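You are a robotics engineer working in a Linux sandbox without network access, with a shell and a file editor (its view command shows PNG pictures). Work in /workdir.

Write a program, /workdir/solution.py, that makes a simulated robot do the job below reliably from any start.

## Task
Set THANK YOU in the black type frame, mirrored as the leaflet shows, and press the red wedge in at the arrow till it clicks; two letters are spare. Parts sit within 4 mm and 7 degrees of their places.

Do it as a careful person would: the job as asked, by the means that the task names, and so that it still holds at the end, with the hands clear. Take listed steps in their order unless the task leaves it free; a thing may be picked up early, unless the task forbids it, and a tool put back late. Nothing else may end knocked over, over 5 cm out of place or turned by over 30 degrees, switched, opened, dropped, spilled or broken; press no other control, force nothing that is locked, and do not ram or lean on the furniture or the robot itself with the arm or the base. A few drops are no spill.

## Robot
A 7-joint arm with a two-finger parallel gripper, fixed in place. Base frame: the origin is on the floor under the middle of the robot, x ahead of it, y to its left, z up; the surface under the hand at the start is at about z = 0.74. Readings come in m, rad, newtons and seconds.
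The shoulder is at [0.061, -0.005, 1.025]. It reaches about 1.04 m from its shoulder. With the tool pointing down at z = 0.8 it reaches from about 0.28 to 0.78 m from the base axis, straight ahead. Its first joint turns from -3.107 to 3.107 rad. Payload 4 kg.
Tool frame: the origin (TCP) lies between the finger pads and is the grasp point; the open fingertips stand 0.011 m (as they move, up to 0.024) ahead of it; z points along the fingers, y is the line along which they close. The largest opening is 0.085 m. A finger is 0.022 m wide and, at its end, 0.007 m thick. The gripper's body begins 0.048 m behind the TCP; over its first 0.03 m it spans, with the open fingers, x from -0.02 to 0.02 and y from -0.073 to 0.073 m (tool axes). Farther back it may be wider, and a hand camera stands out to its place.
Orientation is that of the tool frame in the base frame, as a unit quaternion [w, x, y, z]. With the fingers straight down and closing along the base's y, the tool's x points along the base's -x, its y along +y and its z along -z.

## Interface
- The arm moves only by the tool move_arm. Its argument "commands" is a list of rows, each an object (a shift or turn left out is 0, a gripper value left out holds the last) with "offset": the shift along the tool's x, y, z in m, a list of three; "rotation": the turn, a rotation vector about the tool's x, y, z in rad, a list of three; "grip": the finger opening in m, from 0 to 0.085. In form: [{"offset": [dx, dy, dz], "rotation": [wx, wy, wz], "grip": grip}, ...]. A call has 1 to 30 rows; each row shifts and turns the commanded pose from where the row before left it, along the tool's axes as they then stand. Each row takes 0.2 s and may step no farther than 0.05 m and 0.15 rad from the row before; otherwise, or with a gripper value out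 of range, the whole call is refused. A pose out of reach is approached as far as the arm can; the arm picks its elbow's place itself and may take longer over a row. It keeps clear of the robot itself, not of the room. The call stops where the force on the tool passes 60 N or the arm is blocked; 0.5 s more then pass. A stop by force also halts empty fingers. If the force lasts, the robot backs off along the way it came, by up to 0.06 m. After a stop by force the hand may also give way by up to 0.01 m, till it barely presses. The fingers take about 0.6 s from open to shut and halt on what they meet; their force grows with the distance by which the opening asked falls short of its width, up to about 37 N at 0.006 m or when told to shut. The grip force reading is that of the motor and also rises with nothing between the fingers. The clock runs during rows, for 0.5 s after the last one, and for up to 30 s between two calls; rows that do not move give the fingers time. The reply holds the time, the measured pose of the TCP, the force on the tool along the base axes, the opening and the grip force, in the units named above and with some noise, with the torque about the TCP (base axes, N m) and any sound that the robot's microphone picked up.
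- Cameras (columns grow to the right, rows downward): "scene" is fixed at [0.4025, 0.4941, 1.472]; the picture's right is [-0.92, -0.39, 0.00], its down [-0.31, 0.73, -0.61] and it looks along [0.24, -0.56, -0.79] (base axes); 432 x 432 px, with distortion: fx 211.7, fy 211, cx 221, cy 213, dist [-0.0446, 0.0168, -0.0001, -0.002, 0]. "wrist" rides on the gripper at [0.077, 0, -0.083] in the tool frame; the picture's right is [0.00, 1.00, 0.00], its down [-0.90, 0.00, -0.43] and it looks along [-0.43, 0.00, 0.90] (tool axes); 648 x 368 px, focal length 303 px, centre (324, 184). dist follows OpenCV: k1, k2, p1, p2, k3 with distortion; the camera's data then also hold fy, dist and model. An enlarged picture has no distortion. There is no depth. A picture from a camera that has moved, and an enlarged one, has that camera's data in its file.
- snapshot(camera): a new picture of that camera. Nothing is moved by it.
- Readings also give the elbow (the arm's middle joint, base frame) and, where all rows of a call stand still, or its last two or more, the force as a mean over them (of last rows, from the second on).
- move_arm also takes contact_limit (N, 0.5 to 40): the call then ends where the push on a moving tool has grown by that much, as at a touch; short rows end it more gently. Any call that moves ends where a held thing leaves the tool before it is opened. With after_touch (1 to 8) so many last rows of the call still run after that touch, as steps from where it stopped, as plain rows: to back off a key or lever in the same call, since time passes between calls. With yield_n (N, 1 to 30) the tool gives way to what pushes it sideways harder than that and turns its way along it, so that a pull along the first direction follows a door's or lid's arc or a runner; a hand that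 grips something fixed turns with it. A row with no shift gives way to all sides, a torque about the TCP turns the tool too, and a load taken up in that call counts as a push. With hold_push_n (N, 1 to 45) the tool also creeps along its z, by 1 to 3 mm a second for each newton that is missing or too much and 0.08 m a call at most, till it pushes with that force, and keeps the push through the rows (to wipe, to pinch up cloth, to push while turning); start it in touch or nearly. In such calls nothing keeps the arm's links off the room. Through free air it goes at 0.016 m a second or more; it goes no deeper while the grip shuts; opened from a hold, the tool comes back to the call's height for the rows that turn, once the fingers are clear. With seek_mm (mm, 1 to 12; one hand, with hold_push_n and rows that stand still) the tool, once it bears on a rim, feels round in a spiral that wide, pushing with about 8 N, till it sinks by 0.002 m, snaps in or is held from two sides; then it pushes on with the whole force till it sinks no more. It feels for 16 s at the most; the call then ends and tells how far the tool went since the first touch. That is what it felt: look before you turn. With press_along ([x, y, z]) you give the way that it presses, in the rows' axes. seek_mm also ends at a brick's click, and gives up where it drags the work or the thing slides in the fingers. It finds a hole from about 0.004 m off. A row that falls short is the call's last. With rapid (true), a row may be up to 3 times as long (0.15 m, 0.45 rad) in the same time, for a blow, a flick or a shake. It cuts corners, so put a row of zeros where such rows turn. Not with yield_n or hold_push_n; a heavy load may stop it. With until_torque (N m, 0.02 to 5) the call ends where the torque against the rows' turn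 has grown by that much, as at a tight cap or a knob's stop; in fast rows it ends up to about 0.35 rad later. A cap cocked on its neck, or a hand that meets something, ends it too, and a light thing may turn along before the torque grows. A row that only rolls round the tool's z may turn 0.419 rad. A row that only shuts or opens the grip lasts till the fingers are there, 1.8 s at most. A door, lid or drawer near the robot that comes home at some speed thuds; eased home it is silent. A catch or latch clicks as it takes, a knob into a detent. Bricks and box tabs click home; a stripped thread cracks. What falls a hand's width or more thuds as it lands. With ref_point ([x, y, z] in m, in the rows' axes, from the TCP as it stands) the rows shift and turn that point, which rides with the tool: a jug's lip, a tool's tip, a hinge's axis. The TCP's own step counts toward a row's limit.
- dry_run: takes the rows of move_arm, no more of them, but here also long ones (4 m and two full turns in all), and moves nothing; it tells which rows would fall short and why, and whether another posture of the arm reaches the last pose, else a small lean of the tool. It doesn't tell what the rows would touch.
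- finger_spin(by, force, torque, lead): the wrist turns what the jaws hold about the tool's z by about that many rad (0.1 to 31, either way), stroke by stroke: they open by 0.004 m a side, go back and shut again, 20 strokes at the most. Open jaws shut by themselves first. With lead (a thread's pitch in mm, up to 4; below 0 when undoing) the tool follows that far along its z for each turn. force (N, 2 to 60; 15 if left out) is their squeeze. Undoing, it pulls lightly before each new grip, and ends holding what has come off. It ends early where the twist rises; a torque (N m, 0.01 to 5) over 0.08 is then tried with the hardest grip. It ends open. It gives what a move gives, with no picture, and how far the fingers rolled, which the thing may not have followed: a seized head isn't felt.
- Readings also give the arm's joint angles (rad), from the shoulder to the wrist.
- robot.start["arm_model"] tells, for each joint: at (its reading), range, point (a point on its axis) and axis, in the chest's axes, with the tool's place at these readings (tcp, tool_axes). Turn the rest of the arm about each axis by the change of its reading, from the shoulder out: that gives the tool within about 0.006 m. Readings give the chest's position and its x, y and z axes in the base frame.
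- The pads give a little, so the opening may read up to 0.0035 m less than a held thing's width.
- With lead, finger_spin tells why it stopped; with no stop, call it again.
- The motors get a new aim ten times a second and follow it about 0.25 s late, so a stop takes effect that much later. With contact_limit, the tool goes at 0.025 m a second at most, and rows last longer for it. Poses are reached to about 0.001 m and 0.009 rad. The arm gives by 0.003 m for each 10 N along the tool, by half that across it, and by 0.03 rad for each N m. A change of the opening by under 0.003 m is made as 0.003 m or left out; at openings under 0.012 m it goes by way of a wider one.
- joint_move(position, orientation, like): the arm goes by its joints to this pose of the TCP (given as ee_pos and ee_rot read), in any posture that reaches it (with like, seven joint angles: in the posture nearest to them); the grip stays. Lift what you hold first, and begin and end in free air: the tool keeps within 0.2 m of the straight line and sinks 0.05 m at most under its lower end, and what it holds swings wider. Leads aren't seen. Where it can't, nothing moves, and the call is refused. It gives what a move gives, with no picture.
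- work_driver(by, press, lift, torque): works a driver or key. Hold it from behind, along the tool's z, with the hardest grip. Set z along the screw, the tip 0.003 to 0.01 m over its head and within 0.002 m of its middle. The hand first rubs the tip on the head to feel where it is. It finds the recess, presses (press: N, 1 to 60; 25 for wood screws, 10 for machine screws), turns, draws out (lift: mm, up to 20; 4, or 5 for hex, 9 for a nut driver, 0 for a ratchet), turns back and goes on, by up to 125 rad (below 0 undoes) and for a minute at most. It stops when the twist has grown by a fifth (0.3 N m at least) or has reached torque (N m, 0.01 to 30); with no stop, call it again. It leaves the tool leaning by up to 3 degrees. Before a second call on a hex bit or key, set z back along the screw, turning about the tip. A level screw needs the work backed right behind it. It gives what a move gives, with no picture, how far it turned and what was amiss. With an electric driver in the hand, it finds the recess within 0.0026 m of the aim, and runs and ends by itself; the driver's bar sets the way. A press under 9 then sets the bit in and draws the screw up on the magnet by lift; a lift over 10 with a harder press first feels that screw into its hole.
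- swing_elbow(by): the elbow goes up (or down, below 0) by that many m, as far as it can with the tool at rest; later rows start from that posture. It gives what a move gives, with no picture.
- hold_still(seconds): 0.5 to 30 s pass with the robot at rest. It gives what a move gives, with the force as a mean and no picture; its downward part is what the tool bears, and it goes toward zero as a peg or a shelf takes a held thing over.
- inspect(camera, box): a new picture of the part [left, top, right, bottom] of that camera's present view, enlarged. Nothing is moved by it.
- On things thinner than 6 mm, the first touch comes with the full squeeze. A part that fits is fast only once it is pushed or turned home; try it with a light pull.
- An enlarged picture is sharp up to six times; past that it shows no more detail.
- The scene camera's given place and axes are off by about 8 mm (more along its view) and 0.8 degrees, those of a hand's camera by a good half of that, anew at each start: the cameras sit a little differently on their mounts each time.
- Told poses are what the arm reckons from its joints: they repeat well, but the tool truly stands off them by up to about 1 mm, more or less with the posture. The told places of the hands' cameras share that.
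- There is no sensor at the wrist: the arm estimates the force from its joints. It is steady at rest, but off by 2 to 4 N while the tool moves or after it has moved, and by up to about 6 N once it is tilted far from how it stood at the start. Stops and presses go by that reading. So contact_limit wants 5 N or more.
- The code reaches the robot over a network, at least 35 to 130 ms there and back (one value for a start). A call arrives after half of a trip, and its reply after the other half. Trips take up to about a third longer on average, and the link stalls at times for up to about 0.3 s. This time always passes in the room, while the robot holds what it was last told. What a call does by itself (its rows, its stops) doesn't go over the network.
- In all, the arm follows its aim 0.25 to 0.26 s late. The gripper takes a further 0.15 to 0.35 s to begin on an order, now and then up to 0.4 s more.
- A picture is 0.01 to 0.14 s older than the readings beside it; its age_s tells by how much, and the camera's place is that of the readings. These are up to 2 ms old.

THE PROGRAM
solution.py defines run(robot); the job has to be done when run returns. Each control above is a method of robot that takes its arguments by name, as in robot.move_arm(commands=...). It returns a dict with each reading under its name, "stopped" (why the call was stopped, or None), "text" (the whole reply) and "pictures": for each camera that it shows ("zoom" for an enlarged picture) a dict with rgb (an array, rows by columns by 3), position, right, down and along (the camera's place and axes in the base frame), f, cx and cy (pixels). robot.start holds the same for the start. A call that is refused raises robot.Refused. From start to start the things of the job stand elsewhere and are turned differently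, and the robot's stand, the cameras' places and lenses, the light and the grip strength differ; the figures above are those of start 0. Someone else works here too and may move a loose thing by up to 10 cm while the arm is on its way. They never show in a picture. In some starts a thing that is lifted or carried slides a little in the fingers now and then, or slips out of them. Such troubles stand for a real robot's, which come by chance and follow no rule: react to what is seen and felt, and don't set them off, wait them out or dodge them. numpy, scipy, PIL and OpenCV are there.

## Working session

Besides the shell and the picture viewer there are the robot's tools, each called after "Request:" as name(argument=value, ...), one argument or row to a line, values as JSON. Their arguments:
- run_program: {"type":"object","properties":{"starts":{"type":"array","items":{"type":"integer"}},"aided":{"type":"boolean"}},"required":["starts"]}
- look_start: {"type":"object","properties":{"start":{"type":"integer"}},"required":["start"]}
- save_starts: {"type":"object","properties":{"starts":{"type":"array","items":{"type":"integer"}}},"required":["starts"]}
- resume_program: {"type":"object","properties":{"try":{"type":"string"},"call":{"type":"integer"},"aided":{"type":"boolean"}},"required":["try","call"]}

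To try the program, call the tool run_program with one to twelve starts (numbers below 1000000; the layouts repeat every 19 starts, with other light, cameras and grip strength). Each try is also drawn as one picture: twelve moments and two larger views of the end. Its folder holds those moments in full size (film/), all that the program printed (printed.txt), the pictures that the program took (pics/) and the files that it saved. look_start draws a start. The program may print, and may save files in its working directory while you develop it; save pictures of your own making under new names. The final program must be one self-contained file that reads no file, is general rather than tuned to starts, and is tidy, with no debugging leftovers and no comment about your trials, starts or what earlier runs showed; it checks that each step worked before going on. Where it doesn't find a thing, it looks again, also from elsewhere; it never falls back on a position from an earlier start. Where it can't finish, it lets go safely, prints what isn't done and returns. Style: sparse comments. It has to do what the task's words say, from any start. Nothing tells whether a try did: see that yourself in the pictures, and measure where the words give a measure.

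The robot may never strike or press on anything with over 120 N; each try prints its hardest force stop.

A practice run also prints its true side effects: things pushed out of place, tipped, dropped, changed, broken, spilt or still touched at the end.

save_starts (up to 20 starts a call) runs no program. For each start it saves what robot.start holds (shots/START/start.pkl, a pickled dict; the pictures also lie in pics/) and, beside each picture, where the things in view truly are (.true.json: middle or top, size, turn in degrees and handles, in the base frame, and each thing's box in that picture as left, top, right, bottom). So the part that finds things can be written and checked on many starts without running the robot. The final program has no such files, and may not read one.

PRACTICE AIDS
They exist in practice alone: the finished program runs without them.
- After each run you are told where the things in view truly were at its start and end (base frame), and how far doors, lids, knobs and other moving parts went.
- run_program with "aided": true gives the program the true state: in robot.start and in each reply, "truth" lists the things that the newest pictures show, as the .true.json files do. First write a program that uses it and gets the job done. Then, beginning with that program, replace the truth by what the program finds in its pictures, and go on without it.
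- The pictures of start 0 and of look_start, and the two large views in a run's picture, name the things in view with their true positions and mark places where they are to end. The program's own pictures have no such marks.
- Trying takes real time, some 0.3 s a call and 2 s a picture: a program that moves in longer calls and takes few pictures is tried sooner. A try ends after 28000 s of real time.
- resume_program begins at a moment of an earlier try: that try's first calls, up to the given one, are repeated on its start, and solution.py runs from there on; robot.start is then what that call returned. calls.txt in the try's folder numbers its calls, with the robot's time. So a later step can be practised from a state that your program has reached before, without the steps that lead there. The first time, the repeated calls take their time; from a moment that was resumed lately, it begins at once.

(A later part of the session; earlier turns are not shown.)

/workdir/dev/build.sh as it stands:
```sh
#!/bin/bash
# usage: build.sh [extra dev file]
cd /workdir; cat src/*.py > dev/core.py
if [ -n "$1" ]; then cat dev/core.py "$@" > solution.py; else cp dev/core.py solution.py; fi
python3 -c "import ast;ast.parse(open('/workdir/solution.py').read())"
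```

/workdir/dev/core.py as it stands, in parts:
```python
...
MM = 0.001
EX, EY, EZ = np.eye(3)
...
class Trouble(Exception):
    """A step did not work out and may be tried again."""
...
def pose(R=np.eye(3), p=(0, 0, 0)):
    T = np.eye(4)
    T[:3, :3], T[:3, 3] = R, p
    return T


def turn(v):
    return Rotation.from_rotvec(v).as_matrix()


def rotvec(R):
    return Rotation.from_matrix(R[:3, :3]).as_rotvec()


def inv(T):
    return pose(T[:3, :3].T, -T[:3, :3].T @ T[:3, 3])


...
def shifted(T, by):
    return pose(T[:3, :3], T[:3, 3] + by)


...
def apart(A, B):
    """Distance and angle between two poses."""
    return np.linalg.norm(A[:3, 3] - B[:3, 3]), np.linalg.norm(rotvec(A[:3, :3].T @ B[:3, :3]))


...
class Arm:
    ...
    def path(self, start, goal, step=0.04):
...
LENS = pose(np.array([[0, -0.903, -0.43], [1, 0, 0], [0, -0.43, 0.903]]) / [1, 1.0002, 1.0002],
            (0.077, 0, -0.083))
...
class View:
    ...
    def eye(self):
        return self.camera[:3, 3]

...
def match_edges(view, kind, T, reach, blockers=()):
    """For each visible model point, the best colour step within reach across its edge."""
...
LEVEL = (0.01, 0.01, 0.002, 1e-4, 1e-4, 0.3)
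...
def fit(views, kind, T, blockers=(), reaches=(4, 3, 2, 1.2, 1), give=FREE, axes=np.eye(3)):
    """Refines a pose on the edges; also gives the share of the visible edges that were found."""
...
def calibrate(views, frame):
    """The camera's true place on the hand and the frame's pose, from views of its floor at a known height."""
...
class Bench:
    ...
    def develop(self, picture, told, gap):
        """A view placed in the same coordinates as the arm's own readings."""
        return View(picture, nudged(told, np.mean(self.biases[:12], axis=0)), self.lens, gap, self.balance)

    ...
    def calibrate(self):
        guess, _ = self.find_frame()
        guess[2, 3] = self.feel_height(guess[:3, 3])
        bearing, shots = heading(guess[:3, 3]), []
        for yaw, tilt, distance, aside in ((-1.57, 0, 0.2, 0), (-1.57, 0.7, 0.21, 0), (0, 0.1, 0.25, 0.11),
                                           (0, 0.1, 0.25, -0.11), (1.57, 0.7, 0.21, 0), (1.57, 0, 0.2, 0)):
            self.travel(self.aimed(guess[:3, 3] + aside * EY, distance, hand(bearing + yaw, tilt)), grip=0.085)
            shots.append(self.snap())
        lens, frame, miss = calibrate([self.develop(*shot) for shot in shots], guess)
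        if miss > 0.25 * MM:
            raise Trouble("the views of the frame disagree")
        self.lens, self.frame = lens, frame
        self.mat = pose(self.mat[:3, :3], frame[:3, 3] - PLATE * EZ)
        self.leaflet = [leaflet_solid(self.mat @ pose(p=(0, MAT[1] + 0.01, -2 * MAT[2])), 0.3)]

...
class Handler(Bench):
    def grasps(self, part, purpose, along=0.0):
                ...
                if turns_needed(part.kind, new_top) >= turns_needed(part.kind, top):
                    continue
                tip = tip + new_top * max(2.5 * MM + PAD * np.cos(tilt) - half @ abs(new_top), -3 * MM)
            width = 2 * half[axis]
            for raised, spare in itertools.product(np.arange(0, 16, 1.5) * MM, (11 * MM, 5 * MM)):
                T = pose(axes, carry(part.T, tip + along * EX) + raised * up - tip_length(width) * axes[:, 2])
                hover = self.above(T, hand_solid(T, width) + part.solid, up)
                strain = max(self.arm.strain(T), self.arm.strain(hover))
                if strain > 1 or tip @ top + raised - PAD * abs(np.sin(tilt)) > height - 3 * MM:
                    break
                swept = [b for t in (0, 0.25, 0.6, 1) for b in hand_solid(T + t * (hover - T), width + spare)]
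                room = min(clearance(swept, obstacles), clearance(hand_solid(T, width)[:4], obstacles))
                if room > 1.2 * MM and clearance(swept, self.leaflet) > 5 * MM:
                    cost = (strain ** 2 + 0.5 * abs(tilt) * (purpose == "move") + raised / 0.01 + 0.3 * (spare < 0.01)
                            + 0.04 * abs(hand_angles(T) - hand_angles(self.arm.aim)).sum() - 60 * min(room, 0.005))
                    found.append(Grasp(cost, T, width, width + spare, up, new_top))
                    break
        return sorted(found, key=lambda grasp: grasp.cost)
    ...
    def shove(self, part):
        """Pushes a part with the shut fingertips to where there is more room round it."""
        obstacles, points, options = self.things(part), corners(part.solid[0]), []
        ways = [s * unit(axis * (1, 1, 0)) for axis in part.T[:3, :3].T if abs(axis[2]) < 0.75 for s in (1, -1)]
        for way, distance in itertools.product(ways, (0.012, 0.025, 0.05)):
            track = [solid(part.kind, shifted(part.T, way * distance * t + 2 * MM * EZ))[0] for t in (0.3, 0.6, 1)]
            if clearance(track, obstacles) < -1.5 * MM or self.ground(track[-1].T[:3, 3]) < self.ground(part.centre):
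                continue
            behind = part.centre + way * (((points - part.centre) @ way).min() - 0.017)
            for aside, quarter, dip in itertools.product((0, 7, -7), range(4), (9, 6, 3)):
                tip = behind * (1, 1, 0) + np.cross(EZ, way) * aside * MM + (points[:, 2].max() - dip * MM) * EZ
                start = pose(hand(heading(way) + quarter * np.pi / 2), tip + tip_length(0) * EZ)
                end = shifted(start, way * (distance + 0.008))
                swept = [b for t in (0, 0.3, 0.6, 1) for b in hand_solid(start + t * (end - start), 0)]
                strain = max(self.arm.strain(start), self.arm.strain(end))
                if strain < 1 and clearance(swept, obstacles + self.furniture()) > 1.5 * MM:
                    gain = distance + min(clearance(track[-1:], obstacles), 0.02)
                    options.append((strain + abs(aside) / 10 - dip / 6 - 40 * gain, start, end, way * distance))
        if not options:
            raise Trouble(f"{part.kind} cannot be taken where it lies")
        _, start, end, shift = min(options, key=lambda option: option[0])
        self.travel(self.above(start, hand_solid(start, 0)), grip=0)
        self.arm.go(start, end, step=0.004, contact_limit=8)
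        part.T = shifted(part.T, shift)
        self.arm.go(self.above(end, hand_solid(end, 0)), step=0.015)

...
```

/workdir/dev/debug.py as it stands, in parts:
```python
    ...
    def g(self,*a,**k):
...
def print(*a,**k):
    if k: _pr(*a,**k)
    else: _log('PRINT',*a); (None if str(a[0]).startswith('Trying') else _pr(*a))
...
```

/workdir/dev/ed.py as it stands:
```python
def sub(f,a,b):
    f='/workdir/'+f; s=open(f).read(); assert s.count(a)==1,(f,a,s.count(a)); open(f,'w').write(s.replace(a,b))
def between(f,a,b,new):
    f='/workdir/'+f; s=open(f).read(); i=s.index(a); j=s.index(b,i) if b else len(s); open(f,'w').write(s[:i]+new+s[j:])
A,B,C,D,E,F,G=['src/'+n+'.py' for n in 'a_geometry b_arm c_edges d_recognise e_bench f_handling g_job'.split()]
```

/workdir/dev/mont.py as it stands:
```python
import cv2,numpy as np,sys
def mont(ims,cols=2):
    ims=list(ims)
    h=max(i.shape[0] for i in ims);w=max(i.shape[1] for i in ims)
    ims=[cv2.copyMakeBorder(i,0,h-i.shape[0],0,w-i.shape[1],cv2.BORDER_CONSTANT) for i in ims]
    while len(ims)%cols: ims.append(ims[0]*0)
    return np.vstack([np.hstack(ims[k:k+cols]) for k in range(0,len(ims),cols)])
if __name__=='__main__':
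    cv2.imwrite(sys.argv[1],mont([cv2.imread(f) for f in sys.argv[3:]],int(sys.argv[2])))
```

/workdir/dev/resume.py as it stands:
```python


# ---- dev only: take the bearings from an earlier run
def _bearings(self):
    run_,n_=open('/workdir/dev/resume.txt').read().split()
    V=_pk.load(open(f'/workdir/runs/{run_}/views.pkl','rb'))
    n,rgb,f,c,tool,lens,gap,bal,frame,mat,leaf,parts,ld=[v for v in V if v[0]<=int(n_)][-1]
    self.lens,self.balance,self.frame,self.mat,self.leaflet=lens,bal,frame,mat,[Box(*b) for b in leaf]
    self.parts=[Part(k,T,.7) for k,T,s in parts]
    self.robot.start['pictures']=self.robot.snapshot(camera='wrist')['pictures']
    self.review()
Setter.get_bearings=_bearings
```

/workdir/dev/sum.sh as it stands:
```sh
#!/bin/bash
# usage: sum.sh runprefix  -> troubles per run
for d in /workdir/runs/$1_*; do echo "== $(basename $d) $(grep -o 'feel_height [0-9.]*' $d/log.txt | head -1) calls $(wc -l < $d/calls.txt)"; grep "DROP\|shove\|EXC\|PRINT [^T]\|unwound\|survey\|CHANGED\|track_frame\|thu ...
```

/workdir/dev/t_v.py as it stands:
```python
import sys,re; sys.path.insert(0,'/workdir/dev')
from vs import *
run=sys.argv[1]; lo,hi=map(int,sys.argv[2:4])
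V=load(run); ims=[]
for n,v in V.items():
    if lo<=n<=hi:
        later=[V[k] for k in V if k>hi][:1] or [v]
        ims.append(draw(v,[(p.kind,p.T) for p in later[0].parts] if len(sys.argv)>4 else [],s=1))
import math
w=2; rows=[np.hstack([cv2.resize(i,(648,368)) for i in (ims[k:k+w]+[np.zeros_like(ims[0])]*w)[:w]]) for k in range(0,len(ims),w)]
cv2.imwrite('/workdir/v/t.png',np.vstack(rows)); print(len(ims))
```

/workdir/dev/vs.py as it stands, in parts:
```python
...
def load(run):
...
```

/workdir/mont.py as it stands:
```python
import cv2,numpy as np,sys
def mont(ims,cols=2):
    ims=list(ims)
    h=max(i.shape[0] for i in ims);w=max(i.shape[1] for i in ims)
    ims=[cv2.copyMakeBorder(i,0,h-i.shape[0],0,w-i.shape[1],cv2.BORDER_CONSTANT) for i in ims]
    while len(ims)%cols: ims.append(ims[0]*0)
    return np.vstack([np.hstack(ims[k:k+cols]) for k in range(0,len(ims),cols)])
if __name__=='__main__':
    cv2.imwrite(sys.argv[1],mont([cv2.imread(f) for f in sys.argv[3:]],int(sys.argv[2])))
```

```bash
cd /workdir; cat runs/027_start22/log.txt | cut -c1-200; echo; tail -22 runs/027_start30/log.txt | cut -c1-200; grep -n "DROP\|PRINT" runs/027_start30/log.txt | cut -c1-120 | head -14
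```

```text
[4]   !! move_arm stopped in row 11: the force on the tool changed b [] [0.6057, -0.1801, 0.7789] [0.1, -1.0, 3.2]
[6] feel_height 755.12 (0.0s)
[20]   EXC calibrate Trouble('the views of the frame disagree') [0.54 0.49 0.12] [0.9, -1.0, -0.2]
[22] recover  (0.0s)
[28]   !! move_arm stopped in row 11: the force on the tool changed b [] [0.6181, -0.1793, 0.7791] [-0.7, -1.6, 1.4]
[30] feel_height 755.32 (0.0s)
[45]   EXC calibrate Trouble('the views of the frame disagree') [-0.02 -0.12 -0.18] [0.3, -1.4, 0.1]
[47] recover  (0.0s)
[53]   !! move_arm stopped in row 11: the force on the tool changed b [] [0.6179, -0.1804, 0.7791] [0.4, -0.3, 1.3]
[55] feel_height 755.32 (0.0s)
[70]   EXC calibrate Trouble('the views of the frame disagree') [-0.72  0.38 -0.78] [0.8, -1.0, 1.1]
[70] PRINT Stopping: the views of the frame disagree
[72] recover  (0.0s)
[72] PRINT Not set: K, N, A, H, T, bar, heart, U, O, Y, heart, bar, wedge
[72] PRINT The wedge has not clicked in.

[431] examine O [ 0.6  -0.09  0.77] -> O@[600.68 -90.21 765.1 ] top[0 0 1] yaw90 tilt0 s0.92 nv1 (0.7s)
[431]   EXC shove Trouble('O cannot be taken where it lies') [-0.33 -1.92 -0.54] [-1.8, 0.7, -0.1]
[431] PRINT Trying again: O cannot be taken where it lies
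[433] recover  (0.0s)
[437] review K | N | A | H | T | ba | he | U | STRAY O@[600.9  -90.37 765.3 ] top[0 0 1] yaw90 tilt0 s0.86 (3.8s)
[442] examine O [ 0.6  -0.09  0.77] -> O@[600.83 -90.15 765.1 ] top[0 0 1] yaw90 tilt0 s0.92 nv1 (0.8s)
[442]   EXC shove Trouble('O cannot be taken where it lies') [-0.19 -2.01 -0.91] [-1.6, 0.2, -0.4]
[442] PRINT Trying again: O cannot be taken where it lies
[444] recover  (0.0s)
[448] review K | N | A | H | T | ba | he | U | STRAY O@[600.8  -90.25 765.31] top[0 0 1] yaw91 tilt0 s0.86 (4.1s)
[453] examine O [ 0.6  -0.09  0.77] -> O@[600.51 -90.1  765.11] top[0 0 1] yaw90 tilt0 s0.92 nv1 (0.8s)
[453]   EXC shove Trouble('O cannot be taken where it lies') [-0.39 -2.92 -1.22] [-1.2, 0.1, -0.4]
[453] PRINT Trying again: O cannot be taken where it lies
[455] recover  (0.0s)
[459] review K | N | A | H | T | ba | he | U | STRAY O@[600.89 -90.36 765.3 ] top[0 0 1] yaw90 tilt0 s0.86 (4.0s)
[464] examine O [ 0.6  -0.09  0.77] -> O@[600.63 -90.37 765.11] top[0 0 1] yaw90 tilt0 s0.92 nv1 (0.8s)
[464]   EXC shove Trouble('O cannot be taken where it lies') [-0.38 -2.91 -0.62] [-1.3, -0.1, -0.3]
[464] PRINT Trying again: O cannot be taken where it lies
[464] PRINT Stopping: no more headway
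[466] recover  (0.0s)
[466] PRINT Not set: O, Y, heart, bar, wedge
[466] PRINT The wedge has not clicked in.
60:[260] DROP U [-49.59 -12.07  72.81]
62:[262] PRINT Trying again: practice drop
84:[344] PRINT Trying again: stopped in row 7: the held thing left the tool
89:[354] PRINT Trying again: O cannot be taken where it lies
94:[365] PRINT Trying again: O cannot be taken where it lies
99:[376] PRINT Trying again: O cannot be taken where it lies
104:[386] PRINT Trying again: O cannot be taken where it lies
109:[398] PRINT Trying again: O cannot be taken where it lies
114:[409] PRINT Trying again: O cannot be taken where it lies
119:[420] PRINT Trying again: O cannot be taken where it lies
124:[431] PRINT Trying again: O cannot be taken where it lies
129:[442] PRINT Trying again: O cannot be taken where it lies
134:[453] PRINT Trying again: O cannot be taken where it lies
139:[464] PRINT Trying again: O cannot be taken where it lies
```

```bash
cd /workdir; python3 dev/t_v.py 027_start22 0 26
```

```text
4
```

View /workdir/v/t.png

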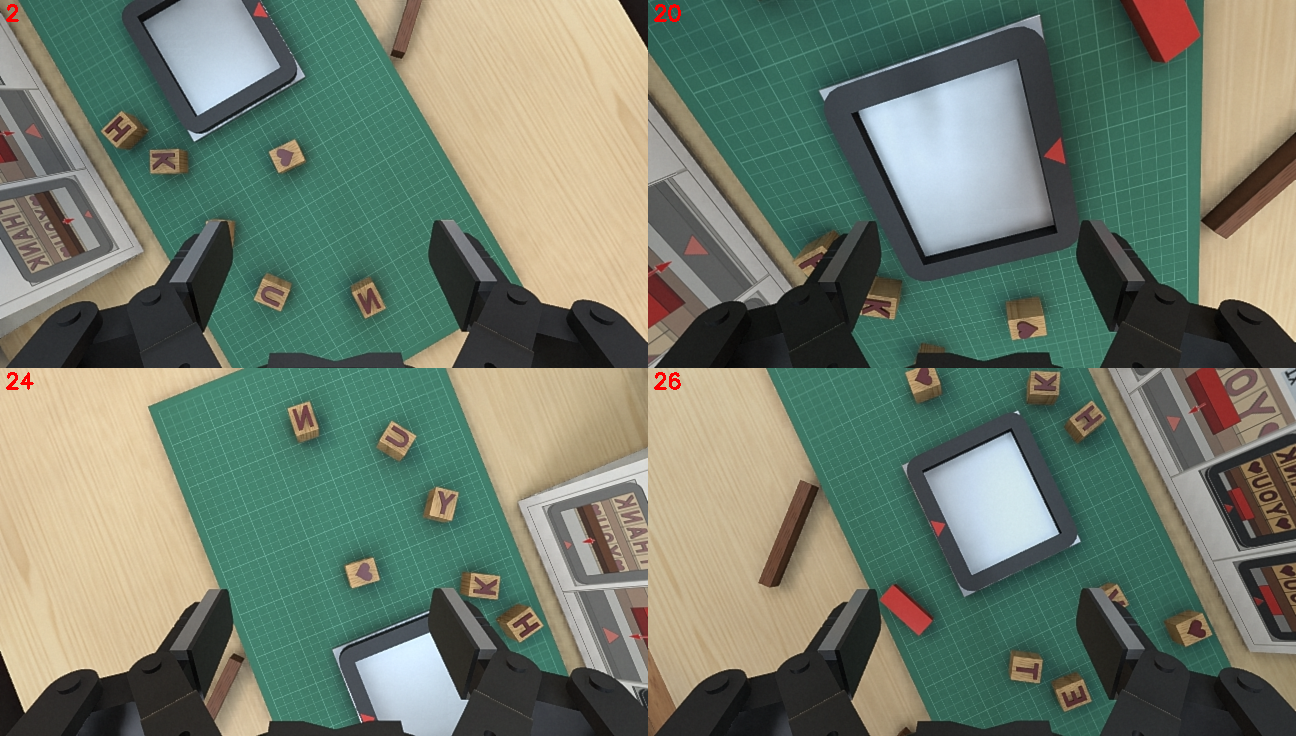

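```bash
cd /workdir; cat > dev/t_cal.py <<'EOF'
import sys,os,collections; sys.path.insert(0,'/workdir/dev')
from vs import *
def sets(run):
    raw=pickle.load(open(f'runs/{run}/views.pkl','rb')); g=collections.defaultdict(list)
    for n,rgb,f,c,tool,lens,gap,bal,frame,mat,leaf,parts,ld in raw[:40]:
        g[n].append(View(dict(rgb=rgb,f=f,cx=c[0],cy=c[1]),tool,lens,gap,bal))
    return [v for v in g.values() if len(v)==6]
if __name__=='__main__':
  for run in sorted(os.listdir('runs')):
    if run[:3] not in sys.argv[1:]: continue
    z=[float(l.split()[2])/1000 for l in open(f'runs/{run}/log.txt') if 'feel_height' in l]
    for views,zz in zip(sets(run),z):
        v=views[0]; fwd=v.camera[:3,2]; c=v.eye+fwd*(zz-v.eye[2])/fwd[2]
        guess=pose(turn(-np.pi/2*EZ),c)
        lens,frame,miss=calibrate(views,guess)
        per=[]
        for v in views:
            v.camera=v.tool@lens; m=match_edges(v,'floor',frame,1.5*MM); per.append(np.median(abs(m.miss))*1000)
        print(run,f'f{v.f:.1f} miss {miss*1000:.3f}',np.array(per),'lens',(lens-LENS)[:3,3]*1000,np.degrees(rotvec(lens@inv(LENS))),'frame',frame[:3,3]*1000)
EOF
python3 dev/t_cal.py 027 022 014 | cut -c1-190
```

```text
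014_start11 f302.7 miss 0.146 [0.2  0.19 0.09 0.07 0.21 0.09] lens [-3.27  0.37  4.79] [-0.22  0.04 -0.21] frame [615.34 -85.41 755.22]
014_start12 f302.7 miss 0.073 [0.09 0.09 0.07 0.07 0.04 0.09] lens [-2.39  0.34  9.44] [-0.56 -0.51  0.11] frame [615.03 -34.7  755.02]
014_start13 f302.7 miss 0.136 [0.23 0.2  0.09 0.09 0.05 0.13] lens [ 7.63 -1.78 -3.82] [-0.05 -0.67  0.25] frame [ 614.73 -184.85  754.92]
014_start15 f302.7 miss 0.092 [0.13 0.08 0.08 0.06 0.07 0.12] lens [-2.57 -4.97 -3.52] [-0.32 -0.41 -0.15] frame [ 614.94 -135.1   755.02]
014_start18 f302.7 miss 0.085 [0.14 0.07 0.06 0.07 0.09 0.06] lens [-2.49 -2.07  7.63] [ 0.   -0.12 -0.04] frame [615.1  -84.26 755.12]
014_start6 f302.7 miss 0.137 [0.09 0.1  0.12 0.14 0.29 0.11] lens [2.1  3.67 0.9 ] [-0.04  0.01 -0.87] frame [614.44 -84.   754.22]
014_start9 f302.7 miss 0.103 [0.14 0.21 0.05 0.04 0.13 0.14] lens [-8.26 -2.92  1.47] [ 0.1  -0.11 -0.09] frame [615.12 -84.59 755.12]
022_start16 f302.7 miss 0.100 [0.13 0.15 0.08 0.11 0.11 0.05] lens [ 0.46 -4.4   5.59] [-0.   -0.21 -0.08] frame [ 615.21 -134.83  755.02]
022_start21 f302.7 miss 0.094 [0.15 0.16 0.08 0.1  0.07 0.04] lens [ 0.57  1.38 -6.86] [ 0.02 -0.19  0.38] frame [ 614.73 -135.1   755.32]
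022_start24 f302.7 miss 0.126 [0.1  0.17 0.08 0.1  0.16 0.27] lens [-0.44 -1.4  10.16] [-0.59 -0.1   0.14] frame [ 615.2  -184.42  755.52]
022_start26 f302.7 miss 0.106 [0.15 0.32 0.07 0.06 0.09 0.08] lens [-5.3  -2.29  4.69] [-0.1   0.14 -0.32] frame [ 614.84 -184.62  754.12]
022_start27 f302.7 miss 0.095 [0.1  0.14 0.06 0.08 0.09 0.1 ] lens [-4.61  0.38  4.22] [ 0.19 -0.52 -0.27] frame [615.18 -35.   755.12]
022_start28 f302.7 miss 0.139 [0.16 0.18 0.11 0.12 0.45 0.09] lens [ 0.48  3.66 -1.85] [-0.2   0.3   0.44] frame [616.05 -84.68 755.92]
022_start31 f302.7 miss 0.118 [0.09 0.17 0.06 0.06 0.27 0.15] lens [ 3.93 -1.89 -4.16] [-0.34 -0.34 -0.17] frame [614.64 -34.53 754.82]
022_start4 f302.7 miss 0.150 [0.09 0.2  0.11 0.14 0.26 0.11] lens [ 6.83 -0.59 -8.93] [-0.08  0.54 -0.27] frame [615.47  15.34 755.32]
027_start19 f302.7 miss 0.097 [0.08 0.1  0.09 0.12 0.09 0.11] lens [-1.67  2.44  0.35] [-0.29  0.05 -0.28] frame [ 615.37 -134.31  755.22]
027_start20 f302.7 miss 0.084 [0.14 0.09 0.07 0.08 0.05 0.08] lens [ 5.6   0.09 -4.44] [-0.12  0.39  0.27] frame [614.89  64.71 754.22]
027_start22 f302.7 miss 0.386 [0.47 0.31 0.4  0.5  0.34 0.24] lens [-16.66  -7.8   11.88] [-0.75  1.97 -2.05] frame [ 605.95 -176.43  755.12]
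027_start22 f302.7 miss 0.262 [0.56 0.53 0.07 0.1  0.81 0.15] lens [  1.36  -2.85 -11.57] [-0.07 -0.42  0.21] frame [ 614.65 -185.07  755.32]
027_start22 f302.7 miss 0.293 [0.21 0.81 0.07 0.09 0.92 0.16] lens [  1.28  -2.45 -11.48] [-0.02 -0.4   0.27] frame [ 614.72 -185.07  755.32]
027_start23 f302.7 miss 0.112 [0.12 0.15 0.08 0.1  0.08 0.14] lens [-3.74  0.91  1.16] [-0.32  0.2  -0.04] frame [615.22  14.56 755.32]
027_start25 f302.7 miss 0.106 [0.07 0.13 0.12 0.08 0.09 0.13] lens [-6.6  -0.86  8.14] [ 0.09 -0.52  0.12] frame [615.02 -84.75 754.92]
027_start29 f302.7 miss 0.097 [0.11 0.09 0.07 0.06 0.14 0.13] lens [ 6.96 -0.76  2.58] [ 0.11 -0.22  0.53] frame [ 615.1  -134.9   754.92]
027_start30 f302.7 miss 0.077 [0.06 0.13 0.07 0.11 0.06 0.06] lens [-4.96  2.78  6.77] [-0.02 -0.36  0.25] frame [615.1  -85.29 755.12]
027_start32 f302.7 miss 0.138 [0.07 0.21 0.08 0.12 0.37 0.26] lens [-2.74 -2.47  3.6 ] [ 0.65 -0.09 -0.23] frame [ 615.22 -184.79  754.52]
```

```bash
cd /workdir; cat > dev/t_cal2.py <<'EOF'
import sys,os,time; sys.path.insert(0,'/workdir/dev')
from t_cal import *
def check(views,lens,frame):
    out=[]
    for v in views:
        v.camera=v.tool@lens; T,found=fit([v],'frame',frame,give=LEVEL); out.append((found,apart(T,frame)[0]*1000))
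    return np.array(out)
for run in sorted(os.listdir('runs')):
    if run[:3] not in sys.argv[1:]: continue
    z=[float(l.split()[2])/1000 for l in open(f'runs/{run}/log.txt') if 'feel_height' in l]
    for views,zz in zip(sets(run),z):
        v=views[0]; v.camera=v.tool@LENS; fwd=v.camera[:3,2]; c=v.eye+fwd*(zz-v.eye[2])/fwd[2]
        guess=pose(turn(-np.pi/2*EZ),c); t=time.time()
        res=[calibrate(views,shifted(guess,(x,y,0))) for x,y in itertools.product((-.01,0,.01),repeat=2)]
        t=time.time()-t
        res.sort(key=lambda r:r[2]); good,bad=res[0],res[-1]
        a,b=check(views,*good[:2]),check(views,*bad[:2])
        n=sum(apart(r[1],good[1])[0]<.001 and apart(r[0],good[0])[0]<.002 for r in res)
        print(run,f'{t:.0f}s agree {n} best {good[2]*1000:.2f} found>{a[:,0].min():.2f} off<{a[:,1].max():.1f}', '' if n==9 else f'| worst {bad[2]*1000:.2f} found>{b[:,0].min():.2f} mean {b[:,0].mean():.2f} off<{b[:,1].max():.1f} err {apart(bad[1],good[1])[0]*1000:.1f} {apart(bad[0],good[0])[0]*1000:.1f}')
EOF
python3 dev/t_cal2.py 027 022 014 | cut -c1-190
```

```text
014_start11 1s agree 9 best 0.15 found>0.92 off<0.7 
014_start12 1s agree 9 best 0.07 found>0.93 off<0.3 
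014_start13 1s agree 5 best 0.14 found>0.94 off<0.5 | worst 0.50 found>0.28 mean 0.33 off<3.9 err 10.9 37.6
014_start15 1s agree 4 best 0.09 found>0.94 off<0.7 | worst 0.46 found>0.25 mean 0.38 off<7.7 err 13.4 27.4
014_start18 1s agree 9 best 0.09 found>0.94 off<0.3 
014_start6 1s agree 5 best 0.14 found>0.94 off<0.7 | worst 0.48 found>0.29 mean 0.48 off<9.8 err 13.6 7.2
014_start9 1s agree 5 best 0.10 found>0.96 off<0.6 | worst 0.47 found>0.23 mean 0.36 off<7.8 err 20.0 22.8
022_start16 1s agree 5 best 0.10 found>0.93 off<0.4 | worst 0.41 found>0.38 mean 0.59 off<7.8 err 9.2 17.9
022_start21 1s agree 6 best 0.09 found>0.92 off<0.6 | worst 0.50 found>0.36 mean 0.45 off<7.2 err 12.6 34.0
022_start24 1s agree 8 best 0.13 found>0.91 off<0.4 | worst 0.35 found>0.47 mean 0.61 off<6.2 err 9.0 16.7
022_start26 1s agree 6 best 0.11 found>0.92 off<0.4 | worst 0.55 found>0.21 mean 0.32 off<5.7 err 13.2 27.5
022_start27 1s agree 6 best 0.10 found>0.93 off<0.5 | worst 0.43 found>0.34 mean 0.52 off<7.7 err 14.5 12.2
022_start28 1s agree 6 best 0.14 found>0.91 off<0.9 | worst 0.36 found>0.35 mean 0.55 off<9.3 err 12.6 8.9
022_start31 1s agree 6 best 0.12 found>0.95 off<0.4 | worst 0.49 found>0.33 mean 0.36 off<10.3 err 10.8 35.7
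022_start4 1s agree 5 best 0.15 found>0.93 off<1.4 | worst 0.48 found>0.35 mean 0.38 off<6.9 err 10.4 37.9
027_start19 1s agree 7 best 0.10 found>0.92 off<0.7 | worst 0.52 found>0.29 mean 0.35 off<6.8 err 9.9 38.7
027_start20 1s agree 4 best 0.08 found>0.93 off<0.3 | worst 0.46 found>0.28 mean 0.35 off<4.1 err 10.4 44.4
027_start22 1s agree 3 best 0.14 found>0.96 off<2.5 | worst 0.45 found>0.37 mean 0.42 off<8.1 err 11.7 34.2
027_start22 1s agree 3 best 0.26 found>0.92 off<2.2 | worst 0.45 found>0.37 mean 0.40 off<7.6 err 12.1 35.2
027_start22 1s agree 3 best 0.29 found>0.93 off<2.4 | worst 0.54 found>0.26 mean 0.32 off<8.4 err 10.4 35.7
027_start23 1s agree 5 best 0.11 found>0.93 off<0.5 | worst 0.44 found>0.67 mean 0.72 off<3.4 err 1.3 5.7
027_start25 1s agree 7 best 0.11 found>0.94 off<0.4 | worst 0.40 found>0.27 mean 0.46 off<9.7 err 13.8 9.3
027_start29 1s agree 4 best 0.10 found>0.95 off<0.4 | worst 0.50 found>0.31 mean 0.41 off<11.4 err 6.8 31.5
027_start30 1s agree 6 best 0.08 found>0.94 off<0.8 | worst 0.28 found>0.35 mean 0.54 off<7.8 err 9.6 25.3
027_start32 1s agree 4 best 0.14 found>0.93 off<0.6 | worst 0.39 found>0.35 mean 0.54 off<8.6 err 11.4 28.1
```

```bash
cd /workdir; sed -n 78,90p runs/027_start30/log.txt | cut -c1-200; python3 dev/t_v.py 027_start30 347 354 x; dev/sum.sh 027_start23 x 2>/dev/null | head -1; grep -c . runs/027_start23/log.txt; grep "DROP\|PRINT\|shove\|survey" runs/027_start23/log.txt | cut -c1-110
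```

```text
[328] put_down O@[ 490.86 -265.56  760.1 ] top[0 0 1] yaw60 tilt1 s0.00 (0.1s)
[333] review K | N | A | H | T | ba | he | U (3.1s)
[335] examine O [ 0.49 -0.27  0.76] -> O@[ 490.7  -265.48  760.12] top[0 0 1] yaw61 tilt0 s0.91 nv1 (0.8s)
[343] take O@[ 491.11 -265.48  760.13] top[0 0 1] yaw61 tilt0 s0.91 ang [-119.    0.   -0.] w30 o41 gap30.0 strain0.00 (0.1s)
[344]   !! move_arm stopped in row 7: the held thing left the tool; th [] [0.6049, -0.0866, 0.8259] [-1.0, -0.2, -2.1]
[344]   EXC fill Trouble('stopped in row 7: the held thing left the tool') [0. 0. 0.] [-1.0, -0.2, -2.1]
[344] PRINT Trying again: stopped in row 7: the held thing left the tool
[346] recover  (0.0s)
[350] review K | N | A | H | T | ba | he | U | STRAY O@[601.01 -90.65 765.28] top[0 0 1] yaw90 tilt0 s0.86 (6.0s)
[354] examine O [ 0.6  -0.09  0.77] -> O@[600.55 -90.38 765.08] top[0 0 1] yaw90 tilt0 s0.93 nv1 (0.8s)
[354]   EXC shove Trouble('O cannot be taken where it lies') [-0.21  0.67 -0.2 ] [-1.3, -0.8, -0.3]
[354] PRINT Trying again: O cannot be taken where it lies
[356] recover  (0.0s)
4
== 027_start23_*  calls 
330
[34] survey U0.78 Y0.78 N0.69 heart0.82 bar0.90 V0.77 K0.81 H0.83 heart0.87 wedge0.86 O0.86 E0.82 A0.81 T0.84 
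[327] DROP Y [-45.62   5.86  73.46]
[329] PRINT Trying again: practice drop
[351]   EXC shove Trouble('O cannot be taken where it lies') [ 0.36 -0.56 -0.44] [0.8, -1.1, 0.2]
[351] PRINT Trying again: O cannot be taken where it lies
[425] PRINT Trying again: the arm falls short
[457] PRINT Trying again: U is no longer where it was
[487] DROP Y [-41.67  -6.74  70.73]
[489] PRINT Trying again: practice drop
[575] DROP U [-197.01 -103.99   65.83]
[577] PRINT Trying again: practice drop
[602] PRINT Trying again: stopped in row 3: the held thing left the tool
[703] DROP H [193.61 -87.11  72.61]
[705] PRINT Trying again: practice drop
[722] DROP H [121.93 -35.91  71.48]
[724] PRINT Trying again: practice drop
[796] PRINT Trying again: stopped in row 1: the held thing left the tool
[830] DROP block [242.36 -96.07  62.82]
[832] PRINT Trying again: practice drop
[868] PRINT Trying again: stopped in row 24: the held thing left the tool
[902] DROP block [330.96 -52.3   63.34]
[904] PRINT Trying again: practice drop
[1071] PRINT Trying again: bar does not get down to the mat
[1544] PRINT THANK YOU is set and the wedge has clicked in.
```

View /workdir/v/t.png

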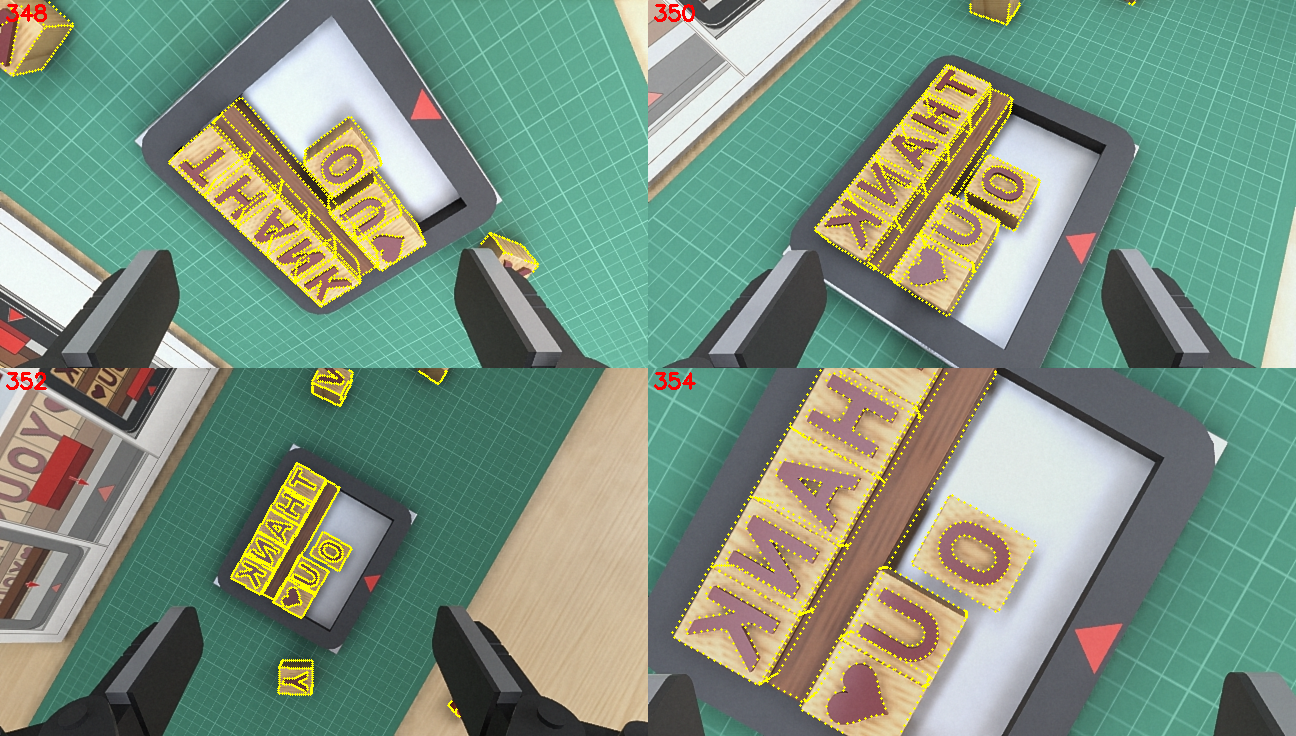

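```bash
cd /workdir; cat > /tmp/e4.py <<'EOF'
import sys; sys.path.insert(0,'/workdir/dev')
from ed import *
sub(E,'''        lens, frame, miss = calibrate([self.develop(*shot) for shot in shots], guess)
        if miss > 0.25 * MM:
            raise Trouble("the views of the frame disagree")
''','''        views = [self.develop(*shot) for shot in shots]
        starts = [shifted(guess, (x, y, 0)) for x, y in itertools.product((-0.012, -0.006, 0, 0.006, 0.012), repeat=2)]
        lens, frame, _ = min((calibrate(views, T) for T in starts), key=lambda result: result[2])
        for view in views:
            view.camera = view.tool @ lens
            seen, found = fit([view], "frame", frame, give=LEVEL)
            if found < 0.7 or apart(seen, frame)[0] > 4 * MM:
                raise Trouble("the views of the frame disagree")
''')
sub(F,'''> height - 3 * MM:
                    break''','''> height - 2.4 * MM:
                    break''')
sub(F,'''itertools.product(ways, (0.012, 0.025, 0.05))''','''itertools.product(ways, (0.006, 0.012, 0.025, 0.05))''')
sub(F,'''range(4), (9, 6, 3)):''','''range(4), (9, 6, 2.3)):''')
EOF
python3 /tmp/e4.py; echo "027_start30 346" > dev/resume.txt; dev/build.sh dev/debug.py dev/resume.py
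```

```text
(no output)
```

Request:
resume_program(
  try="027_start30",
  call=346,
  aided=true,
)

```text
start 30: the program ran to its end; ended at 1028 s after 247 calls; force stops 0; side effects: none; picture: runs/028_start30/film.png
truly, at the start (base frame, m): letter t type block middle [0.603, -0.213, 0.762], turned 56.0 degrees; letter h type block middle [0.729, 0.023, 0.762], turned -80.0 degrees; letter a type block middle [0.763, -0.341, 0.762], turned -104.0 degrees; letter n type block middle [0.631, 0.24, 0.762], turned 48.0 degrees; letter k type block middle [0.727, -0.222, 0.762], turned -104.0 degrees; heart type block middle [0.745, -0.28, 0.762], turned -87.0 degrees; letter y type block middle [0.569, 0.03, 0.762], turned 118.0 degrees; letter o type block middle [0.729, -0.404, 0.762], turned -12.0 degrees; letter u type block middle [0.577, 0.272, 0.762], turned 179.0 degrees; heart type block middle [0.719, -0.034, 0.762], turned -33.0 degrees; spacing bar middle [0.543, 0.273, 0.758], turned 92.0 degrees; spacing bar middle [0.544, -0.351, 0.758], turned -99.0 degrees; red locking wedge middle [0.401, -0.039, 0.747], turned 76.0 degrees; black type frame middle [0.615, -0.085, 0.758], turned -90.0 degrees; green project board middle [0.615, -0.085, 0.745], turned -90.0 degrees
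truly, at the end (base frame, m): letter t type block middle [0.652, -0.132, 0.767], turned -90.0 degrees; letter h type block middle [0.652, -0.108, 0.767], turned -90.0 degrees; letter a type block middle [0.652, -0.084, 0.767], turned -90.0 degrees; letter n type block middle [0.652, -0.06, 0.767], turned 90.0 degrees; letter k type block middle [0.652, -0.036, 0.767], turned -90.0 degrees; heart type block middle [0.608, -0.132, 0.767], turned -90.0 degrees; letter y type block middle [0.608, -0.108, 0.767], turned -90.0 degrees; letter o type block middle [0.608, -0.084, 0.767], turned 90.0 degrees; letter u type block middle [0.608, -0.06, 0.767], turned -90.0 degrees; heart type block middle [0.608, -0.036, 0.767], turned -90.0 degrees; spacing bar middle [0.586, -0.085, 0.763], turned 90.0 degrees; spacing bar middle [0.63, -0.084, 0.763], turned -90.0 degrees; red locking wedge middle [0.571, -0.085, 0.766], turned 90.0 degrees; black type frame middle [0.615, -0.085, 0.758], turned -90.0 degrees; green project board middle [0.615, -0.085, 0.745], turned -90.0 degrees; letter v type block middle [0.68, -0.23, 0.762], turned -85.0 degrees
THANK YOU is set and the wedge has clicked in.
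```

```bash
cd /workdir; grep -v "tip \[" runs/028_start30/log.txt | cut -c1-170 | head -14; dev/build.sh dev/debug.py
```

```text
[5] review K | N | A | H | T | ba | he | U | STRAY O@[600.67 -90.42 765.26] top[0 0 1] yaw90 tilt0 s0.86 (6.3s)
[7] examine O [ 0.6  -0.09  0.77] -> O@[600.43 -90.32 765.1 ] top[0 0 1] yaw90 tilt0 s0.92 nv1 (0.6s)
[14] take O@[600.55 -90.17 765.1 ] top[0 0 1] yaw90 tilt0 s0.92 ang [-90.   0.  -0.] w30 o41 gap30.0 strain0.00 (0.1s)
[22] put_down O@[ 515.61 -205.78  760.01] top[0 0 1] yaw-90 tilt0 s0.00 (0.1s)
[27] review K | N | A | H | T | ba | he | U (3.2s)
[29] examine O [ 0.52 -0.21  0.76] -> O@[ 515.68 -205.47  760.12] top[0 0 1] yaw90 tilt0 s0.92 nv1 (0.9s)
[35] take O@[ 515.08 -205.55  760.12] top[0 0 1] yaw90 tilt0 s0.92 ang [90.  0.  0.] w30 o41 gap30.0 strain0.00 (0.1s)
[50] review K | N | A | H | T | ba | he | U | O (3.7s)
[52] examine Y [0.57 0.03 0.76] -> Y@[569.68  29.9  760.12] top[0 0 1] yaw119 tilt0 s0.90 nv1 (0.8s)
[60] take Y@[569.46  29.65 760.12] top[0 0 1] yaw119 tilt0 s0.90 ang [119.   0.   0.] w30 o41 gap30.0 strain0.00 (0.1s)
[76] review K | N | A | H | T | ba | he | U | O | Y (3.9s)
[79] examine heart [ 0.74 -0.28  0.76] -> heart@[ 745.05 -279.99  760.12] top[0 0 1] yaw-87 tilt0 s0.93 nv1 (0.5s)
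[88] take heart@[ 744.93 -280.01  760.12] top[0 0 1] yaw-87 tilt0 s0.93 ang [ 3. 17.  0.] w24 o35 gap24.0 strain0.00 (0.1s)
[97] put_down heart@[ 515.4  -204.71  760.13] top[0 0 1] yaw-30 tilt0 s0.00 (0.0s)
```

Request:
run_program(
  starts=[22],
)

```text
start 22: the program ran to its end; ended at 923 s after 536 calls; force stops 0; side effects: none; picture: runs/029_start22/film.png
truly, at the start (base frame, m): letter t type block middle [0.573, -0.356, 0.762], turned -122.0 degrees; letter h type block middle [0.74, -0.151, 0.762], turned 104.0 degrees; letter a type block middle [0.669, -0.542, 0.762], turned 149.0 degrees; letter n type block middle [0.607, 0.13, 0.762], turned -3.0 degrees; letter k type block middle [0.716, -0.099, 0.762], turned -118.0 degrees; heart type block middle [0.744, -0.392, 0.762], turned -91.0 degrees; letter y type block middle [0.709, -0.005, 0.762], turned -35.0 degrees; letter o type block middle [0.568, -0.546, 0.762], turned 91.0 degrees; letter u type block middle [0.69, 0.075, 0.762], turned 37.0 degrees; heart type block middle [0.605, -0.04, 0.762], turned -95.0 degrees; spacing bar middle [0.4, -0.119, 0.748], turned 43.0 degrees; spacing bar middle [0.437, -0.426, 0.754], turned -70.0 degrees; red locking wedge middle [0.485, -0.249, 0.757], turned 113.0 degrees
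truly, at the end (base frame, m): letter t type block middle [0.652, -0.233, 0.767], turned -90.0 degrees; letter h type block middle [0.652, -0.207, 0.767], turned 90.0 degrees; letter a type block middle [0.652, -0.183, 0.767], turned -90.0 degrees; letter n type block middle [0.652, -0.159, 0.767], turned -90.0 degrees; letter k type block middle [0.652, -0.135, 0.767], turned -90.0 degrees; heart type block middle [0.608, -0.232, 0.767], turned -90.0 degrees; letter y type block middle [0.608, -0.207, 0.767], turned -90.0 degrees; letter o type block middle [0.608, -0.183, 0.767], turned 90.0 degrees; letter u type block middle [0.608, -0.159, 0.767], turned -90.0 degrees; heart type block middle [0.608, -0.135, 0.767], turned -90.0 degrees; spacing bar middle [0.586, -0.184, 0.763], turned 90.0 degrees; spacing bar middle [0.63, -0.184, 0.763], turned 90.0 degrees; red locking wedge middle [0.571, -0.184, 0.766], turned 90.0 degrees; black type frame middle [0.615, -0.184, 0.758], turned -90.0 degrees; green project board middle [0.615, -0.185, 0.745], turned -90.0 degrees; letter v type block middle [0.68, -0.33, 0.762], turned -85.0 degrees
THANK YOU is set and the wedge has clicked in.
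```

```bash
cd /workdir; grep -v "examine\|take" runs/029_start22/log.txt | cut -c1-150 | head -90
```

```text
[4]   !! move_arm stopped in row 11: the force on the tool changed b [] [0.6065, -0.1801, 0.7789] [0.5, -0.4, 2.9]
[6] feel_height 755.12 (0.0s)
[20] calibrate frame [ 614.93 -185.03  755.12] yaw -90.02 lens [  1.29  -2.37 -11.86] bal [1.02 1.   1.  ] (3.1s)
[33] map_bench mat [ 614.93 -185.03  750.12] yaw -90.00 leaf [ 795.04  -23.08  740.99  802.02 -459.02  740.99] (1.6s)
[33] survey N0.79 U0.82 Y0.82 heart0.88 K0.85 H0.81 O0.86 A0.85 V0.83 heart0.85 bar0.88 wedge0.83 T0.80 E0.83 bar0.88 suspects [(0.16, [0.79, -0.1])] 
[49]      tip [-44.86  34.14  14.97] err [-0.38  0.17 -0.19] F [0.4 0.2 0.6]
[50]      tip [-48.23  34.26  14.67] err [ 1.52  0.26 -0.49] F [2.8  1.01 0.2 ]
[51]      tip [-48.57  36.26  13.97] err [-0.08 -0.64  0.31] F [ 2.8  -0.99  1.8 ]
[58] review K (1.6s)
[72]   load CHANGED [1.18 0.13 0.46] [-0.   0.5 -0. ]
[77]      tip [-21.54  34.42  15.17] err [-0.1   0.39  0.14] F [1.6 0.7 1.8]
[78]      tip [-24.97  34.23  15.17] err [2.01 0.2  0.14] F [ 4.3   0.39 -0.5 ]
[79]      tip [-25.1   36.89  14.37] err [ 0.61 -0.1   0.84] F [ 2.8 -0.4  0.2]
[87] review K | N (1.6s)
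[106] put_down A@[ 490.29 -335.18  760.09] top[0 0 1] yaw-120 tilt0 s0.00 (0.1s)
[111] review K | N (2.0s)
[127]      tip [ 2.99 34.08 15.58] err [-0.23  0.08  0.52] F [ 0.4 -0.2  1.6]
[128]      tip [-1.08 34.41 15.98] err [1.06 0.38 0.92] F [3.3  1.61 0.9 ]
[129]      tip [-0.85 36.68 14.28] err [-0.04 -0.32  0.72] F [2.2 0.5 0.7]
[135] review K | N | A (2.0s)
[151]      tip [26.13 34.27 15.19] err [-0.52  0.27  0.03] F [1.8 1.  0.2]
[152]      tip [22.03 33.56 14.99] err [ 0.93 -0.44 -0.17] F [2.2 1.5 0.4]
[153]      tip [22.12 36.96 13.89] err [-0.28 -0.04  0.23] F [ 1.1  1.5 -0.1]
[159] review K | N | A | H (2.7s)
[170]   load CHANGED [1.3  0.03 0.26] [-0.   0.4  0. ]
[175]      tip [53.05 34.03 27.5 ] err [0.61 0.05 0.47] F [1.2 0.4 0.1]
[176]      tip [47.45 33.22 27.4 ] err [ 0.49 -0.75  0.37] F [ 1.3  0.4 -0.2]
[177]      tip [47.55 33.92 15.4 ] err [-0.21 -0.05  0.37] F [0.5 1.3 0.7]
[178]      tip [49.34 36.62 14.2 ] err [ 1.09 -0.35  0.67] F [ 1.  -0.2  0.4]
[184] review K | N | A | H | T (2.5s)
[197] PRINT Trying again: the bar lay on another side than it seemed to
[201]   !! move_arm stopped in row 9: the force on the tool changed by [] [0.4902, -0.3654, 0.7837] [0.5, -1.4, 0.7]
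[204] recover  (0.2s)
[209] review K | N | A | H | T (2.7s)
[227]   load CHANGED [ 0.93 -0.02  1.34] [-0.  -1.2  0. ]
[231]      tip [ 2.68 -4.63 21.46] err [0.42 0.41 0.45] F [1.1 0.7 0.8]
[232]      tip [-1.72 -4.6  21.67] err [2.92 0.42 0.65] F [3.9 0.9 0.1]
[233]      tip [-1.15 -4.67 11.76] err [1.4  0.32 0.64] F [3.  1.2 1.7]
[240] review K | N | A | H | T | ba d(-0.1 -19.3 -0.0) a0 s0.85 (3.0s)
[243]      tip [  0.68 -20.46  12.74] err [0.68 0.75 0.44] F [ 1.  -0.2  1. ]
[244]      tip [ 1.09  2.1  13.04] err [ 1.08 -1.33  0.74] F [ 1.  -2.   1.6]
[245] push_bar  (0.0s)
[249] review K | N | A | H | T | ba (2.9s)
[265]      tip [-45.97  -9.62  18.9 ] err [-0.15  0.35  0.34] F [1.1 0.6 0.4]
[266]      tip [-49.61  -9.32  18.8 ] err [1.45 0.65 0.24] F [2.8 1.3 0. ]
[267]      tip [-49.17  -7.45  18.3 ] err [ 0.55 -0.45  1.24] F [ 3.5 -1.8  1.6]
[273] review K | N | A | H | T | ba | he (3.3s)
[285]   load CHANGED [1.39 0.13 0.46] [-0.   0.3  0. ]
[289]      tip [-22.02 -10.17  17.61] err [ 0.04 -0.29 -0.83] F [0.  1.4 0.2]
[290]      tip [-26.18 -10.56  18.41] err [ 1.68 -0.69 -0.03] F [4.  1.6 0. ]
[291]      tip [-25.92  -7.8   17.21] err [ 0.68 -0.89  0.27] F [2.7 0.6 1. ]
[298] review K | N | A | H | T | ba | he | U (3.3s)
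[316] put_down O@[ 489.36 -334.76  760.12] top[0 0 1] yaw60 tilt0 s0.00 (0.1s)
[320] review K | N | A | H | T | ba | he | U (3.4s)
[332]   load CHANGED [0.64 0.2  1.47] [ 0.   4.4 -0. ]
[337]      tip [ 2.65 -9.97 20.4 ] err [ 0.02 -0.13  0.79] F [0.1 1.1 0.3]
[338]      tip [-1.91 -9.49 20.09] err [1.14 0.28 0.49] F [ 3.4  -0.61  0.1 ]
[339]      tip [-1.28 -7.46 18.89] err [ 0.54 -0.62  0.79] F [ 3.4  -2.71  2.2 ]
[345] review K | N | A | H | T | ba | he | U | O d(-0.2 -1.7 0.0) a2 s0.81 (4.3s)
[361]      tip [28.32 -9.81 18.03] err [-0.5   0.19 -0.73] F [0.1 1.4 0.7]
[362]      tip [23.15 -9.98 18.53] err [ 0.9  -0.01 -0.24] F [ 3.5  1.4 -1. ]
[363]      tip [23.25 -7.35 16.93] err [-0.31 -0.31 -0.34] F [ 3.  -0.5  1.2]
[370] review K | N | A | H | T | ba | he | U | O | Y (4.3s)
[385]   load CHANGED [ 2.07  0.17 -2.66] [ 0.  -0.9 -0. ]
[389]   !! move_arm stopped in row 7: the force on the tool changed by [] [0.4835, -0.3456, 0.7781] [0.3, -2.0, 2.0]
[391] put_down heart@[ 489.24 -335.69  761.48] top[0 0 1] yaw-30 tilt1 s0.00 (0.1s)
[396] review K | N | A | H | T | ba | he | U | O | Y (4.5s)
[415]      tip [ 50.65 -10.37  26.83] err [-0.89 -0.5  -0.03] F [ 0.3  1.3 -0.1]
[416]      tip [ 45.42 -10.06  26.83] err [ 0.06 -0.19 -0.03] F [2.6 1.2 0.4]
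[417]      tip [45.96 -9.66 18.13] err [-0.14  0.21 -0.23] F [1.1 1.8 1.3]
[418]      tip [46.12 -7.46 17.43] err [-0.44 -0.49  0.57] F [-0.  -2.2  2.1]
[426] review K | N | A | H | T | ba | he | U | O | Y | he (4.2s)
[443]   load CHANGED [1.03 0.01 1.2 ] [-0. -1.  0.]
[446]      tip [  2.31 -41.8   20.49] err [-0.35 -0.15 -0.4 ] F [0.2 0.4 0.7]
[447]      tip [ -1.04 -41.81  21.42] err [ 3.05 -0.25  0.5 ] F [ 5.5   1.31 -0.6 ]
[448]      tip [ -0.94 -41.67  16.49] err [ 1.13 -0.15  0.51] F [ 3.3  -0.29 -0.6 ]
[455] review K | N | A | H | T | ba | he | U | O | Y | he | ba d(-0.1 -12.4 -0.0) a0 s0.84 (4.9s)
[459]      tip [  0.03 -58.62  12.27] err [ 0.02  0.11 -0.04] F [-0.   1.5  1.1]
[460]      tip [  0.47 -42.33  12.57] err [ 0.5  -1.59  0.27] F [ 1.3 -3.3  2.8]
[461] push_bar  (0.0s)
[465] review K | N | A | H | T | ba | he | U | O | Y | he | ba (4.7s)
[486]   load CHANGED [0.03 0.1  2.26] [-0.  -4.6  0. ]
[490] put_down wedge@[ 490.1  -275.03  761.04] top[0 0 1] yaw120 tilt1 s0.00 (0.1s)
[495] review K | N | A | H | T | ba | he | U | O | Y | he | ba (4.6s)
[518]      tip [ -1.38 -44.13  18.1 ] err [-0.61 -0.02  0.96] F [0.5 0.1 2.2]
[526] review K | N | A | H | T | ba | he | U | O | Y | he | ba | we (4.8s)
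[531]   !! move_arm  ['heard: snap'] [0.5704, -0.1842, 0.8011] [-6.0, 1.2, 24.5]
[531]      tip [ -0.34 -44.79  21.77] err [-0.53  0.23 12.77] F [-1.19 -6.   24.5 ]
[532] press_wedge None (0.0s)
[536] review K | N | A | H | T | ba | he | U | O | Y | he | ba | we (4.4s)
```

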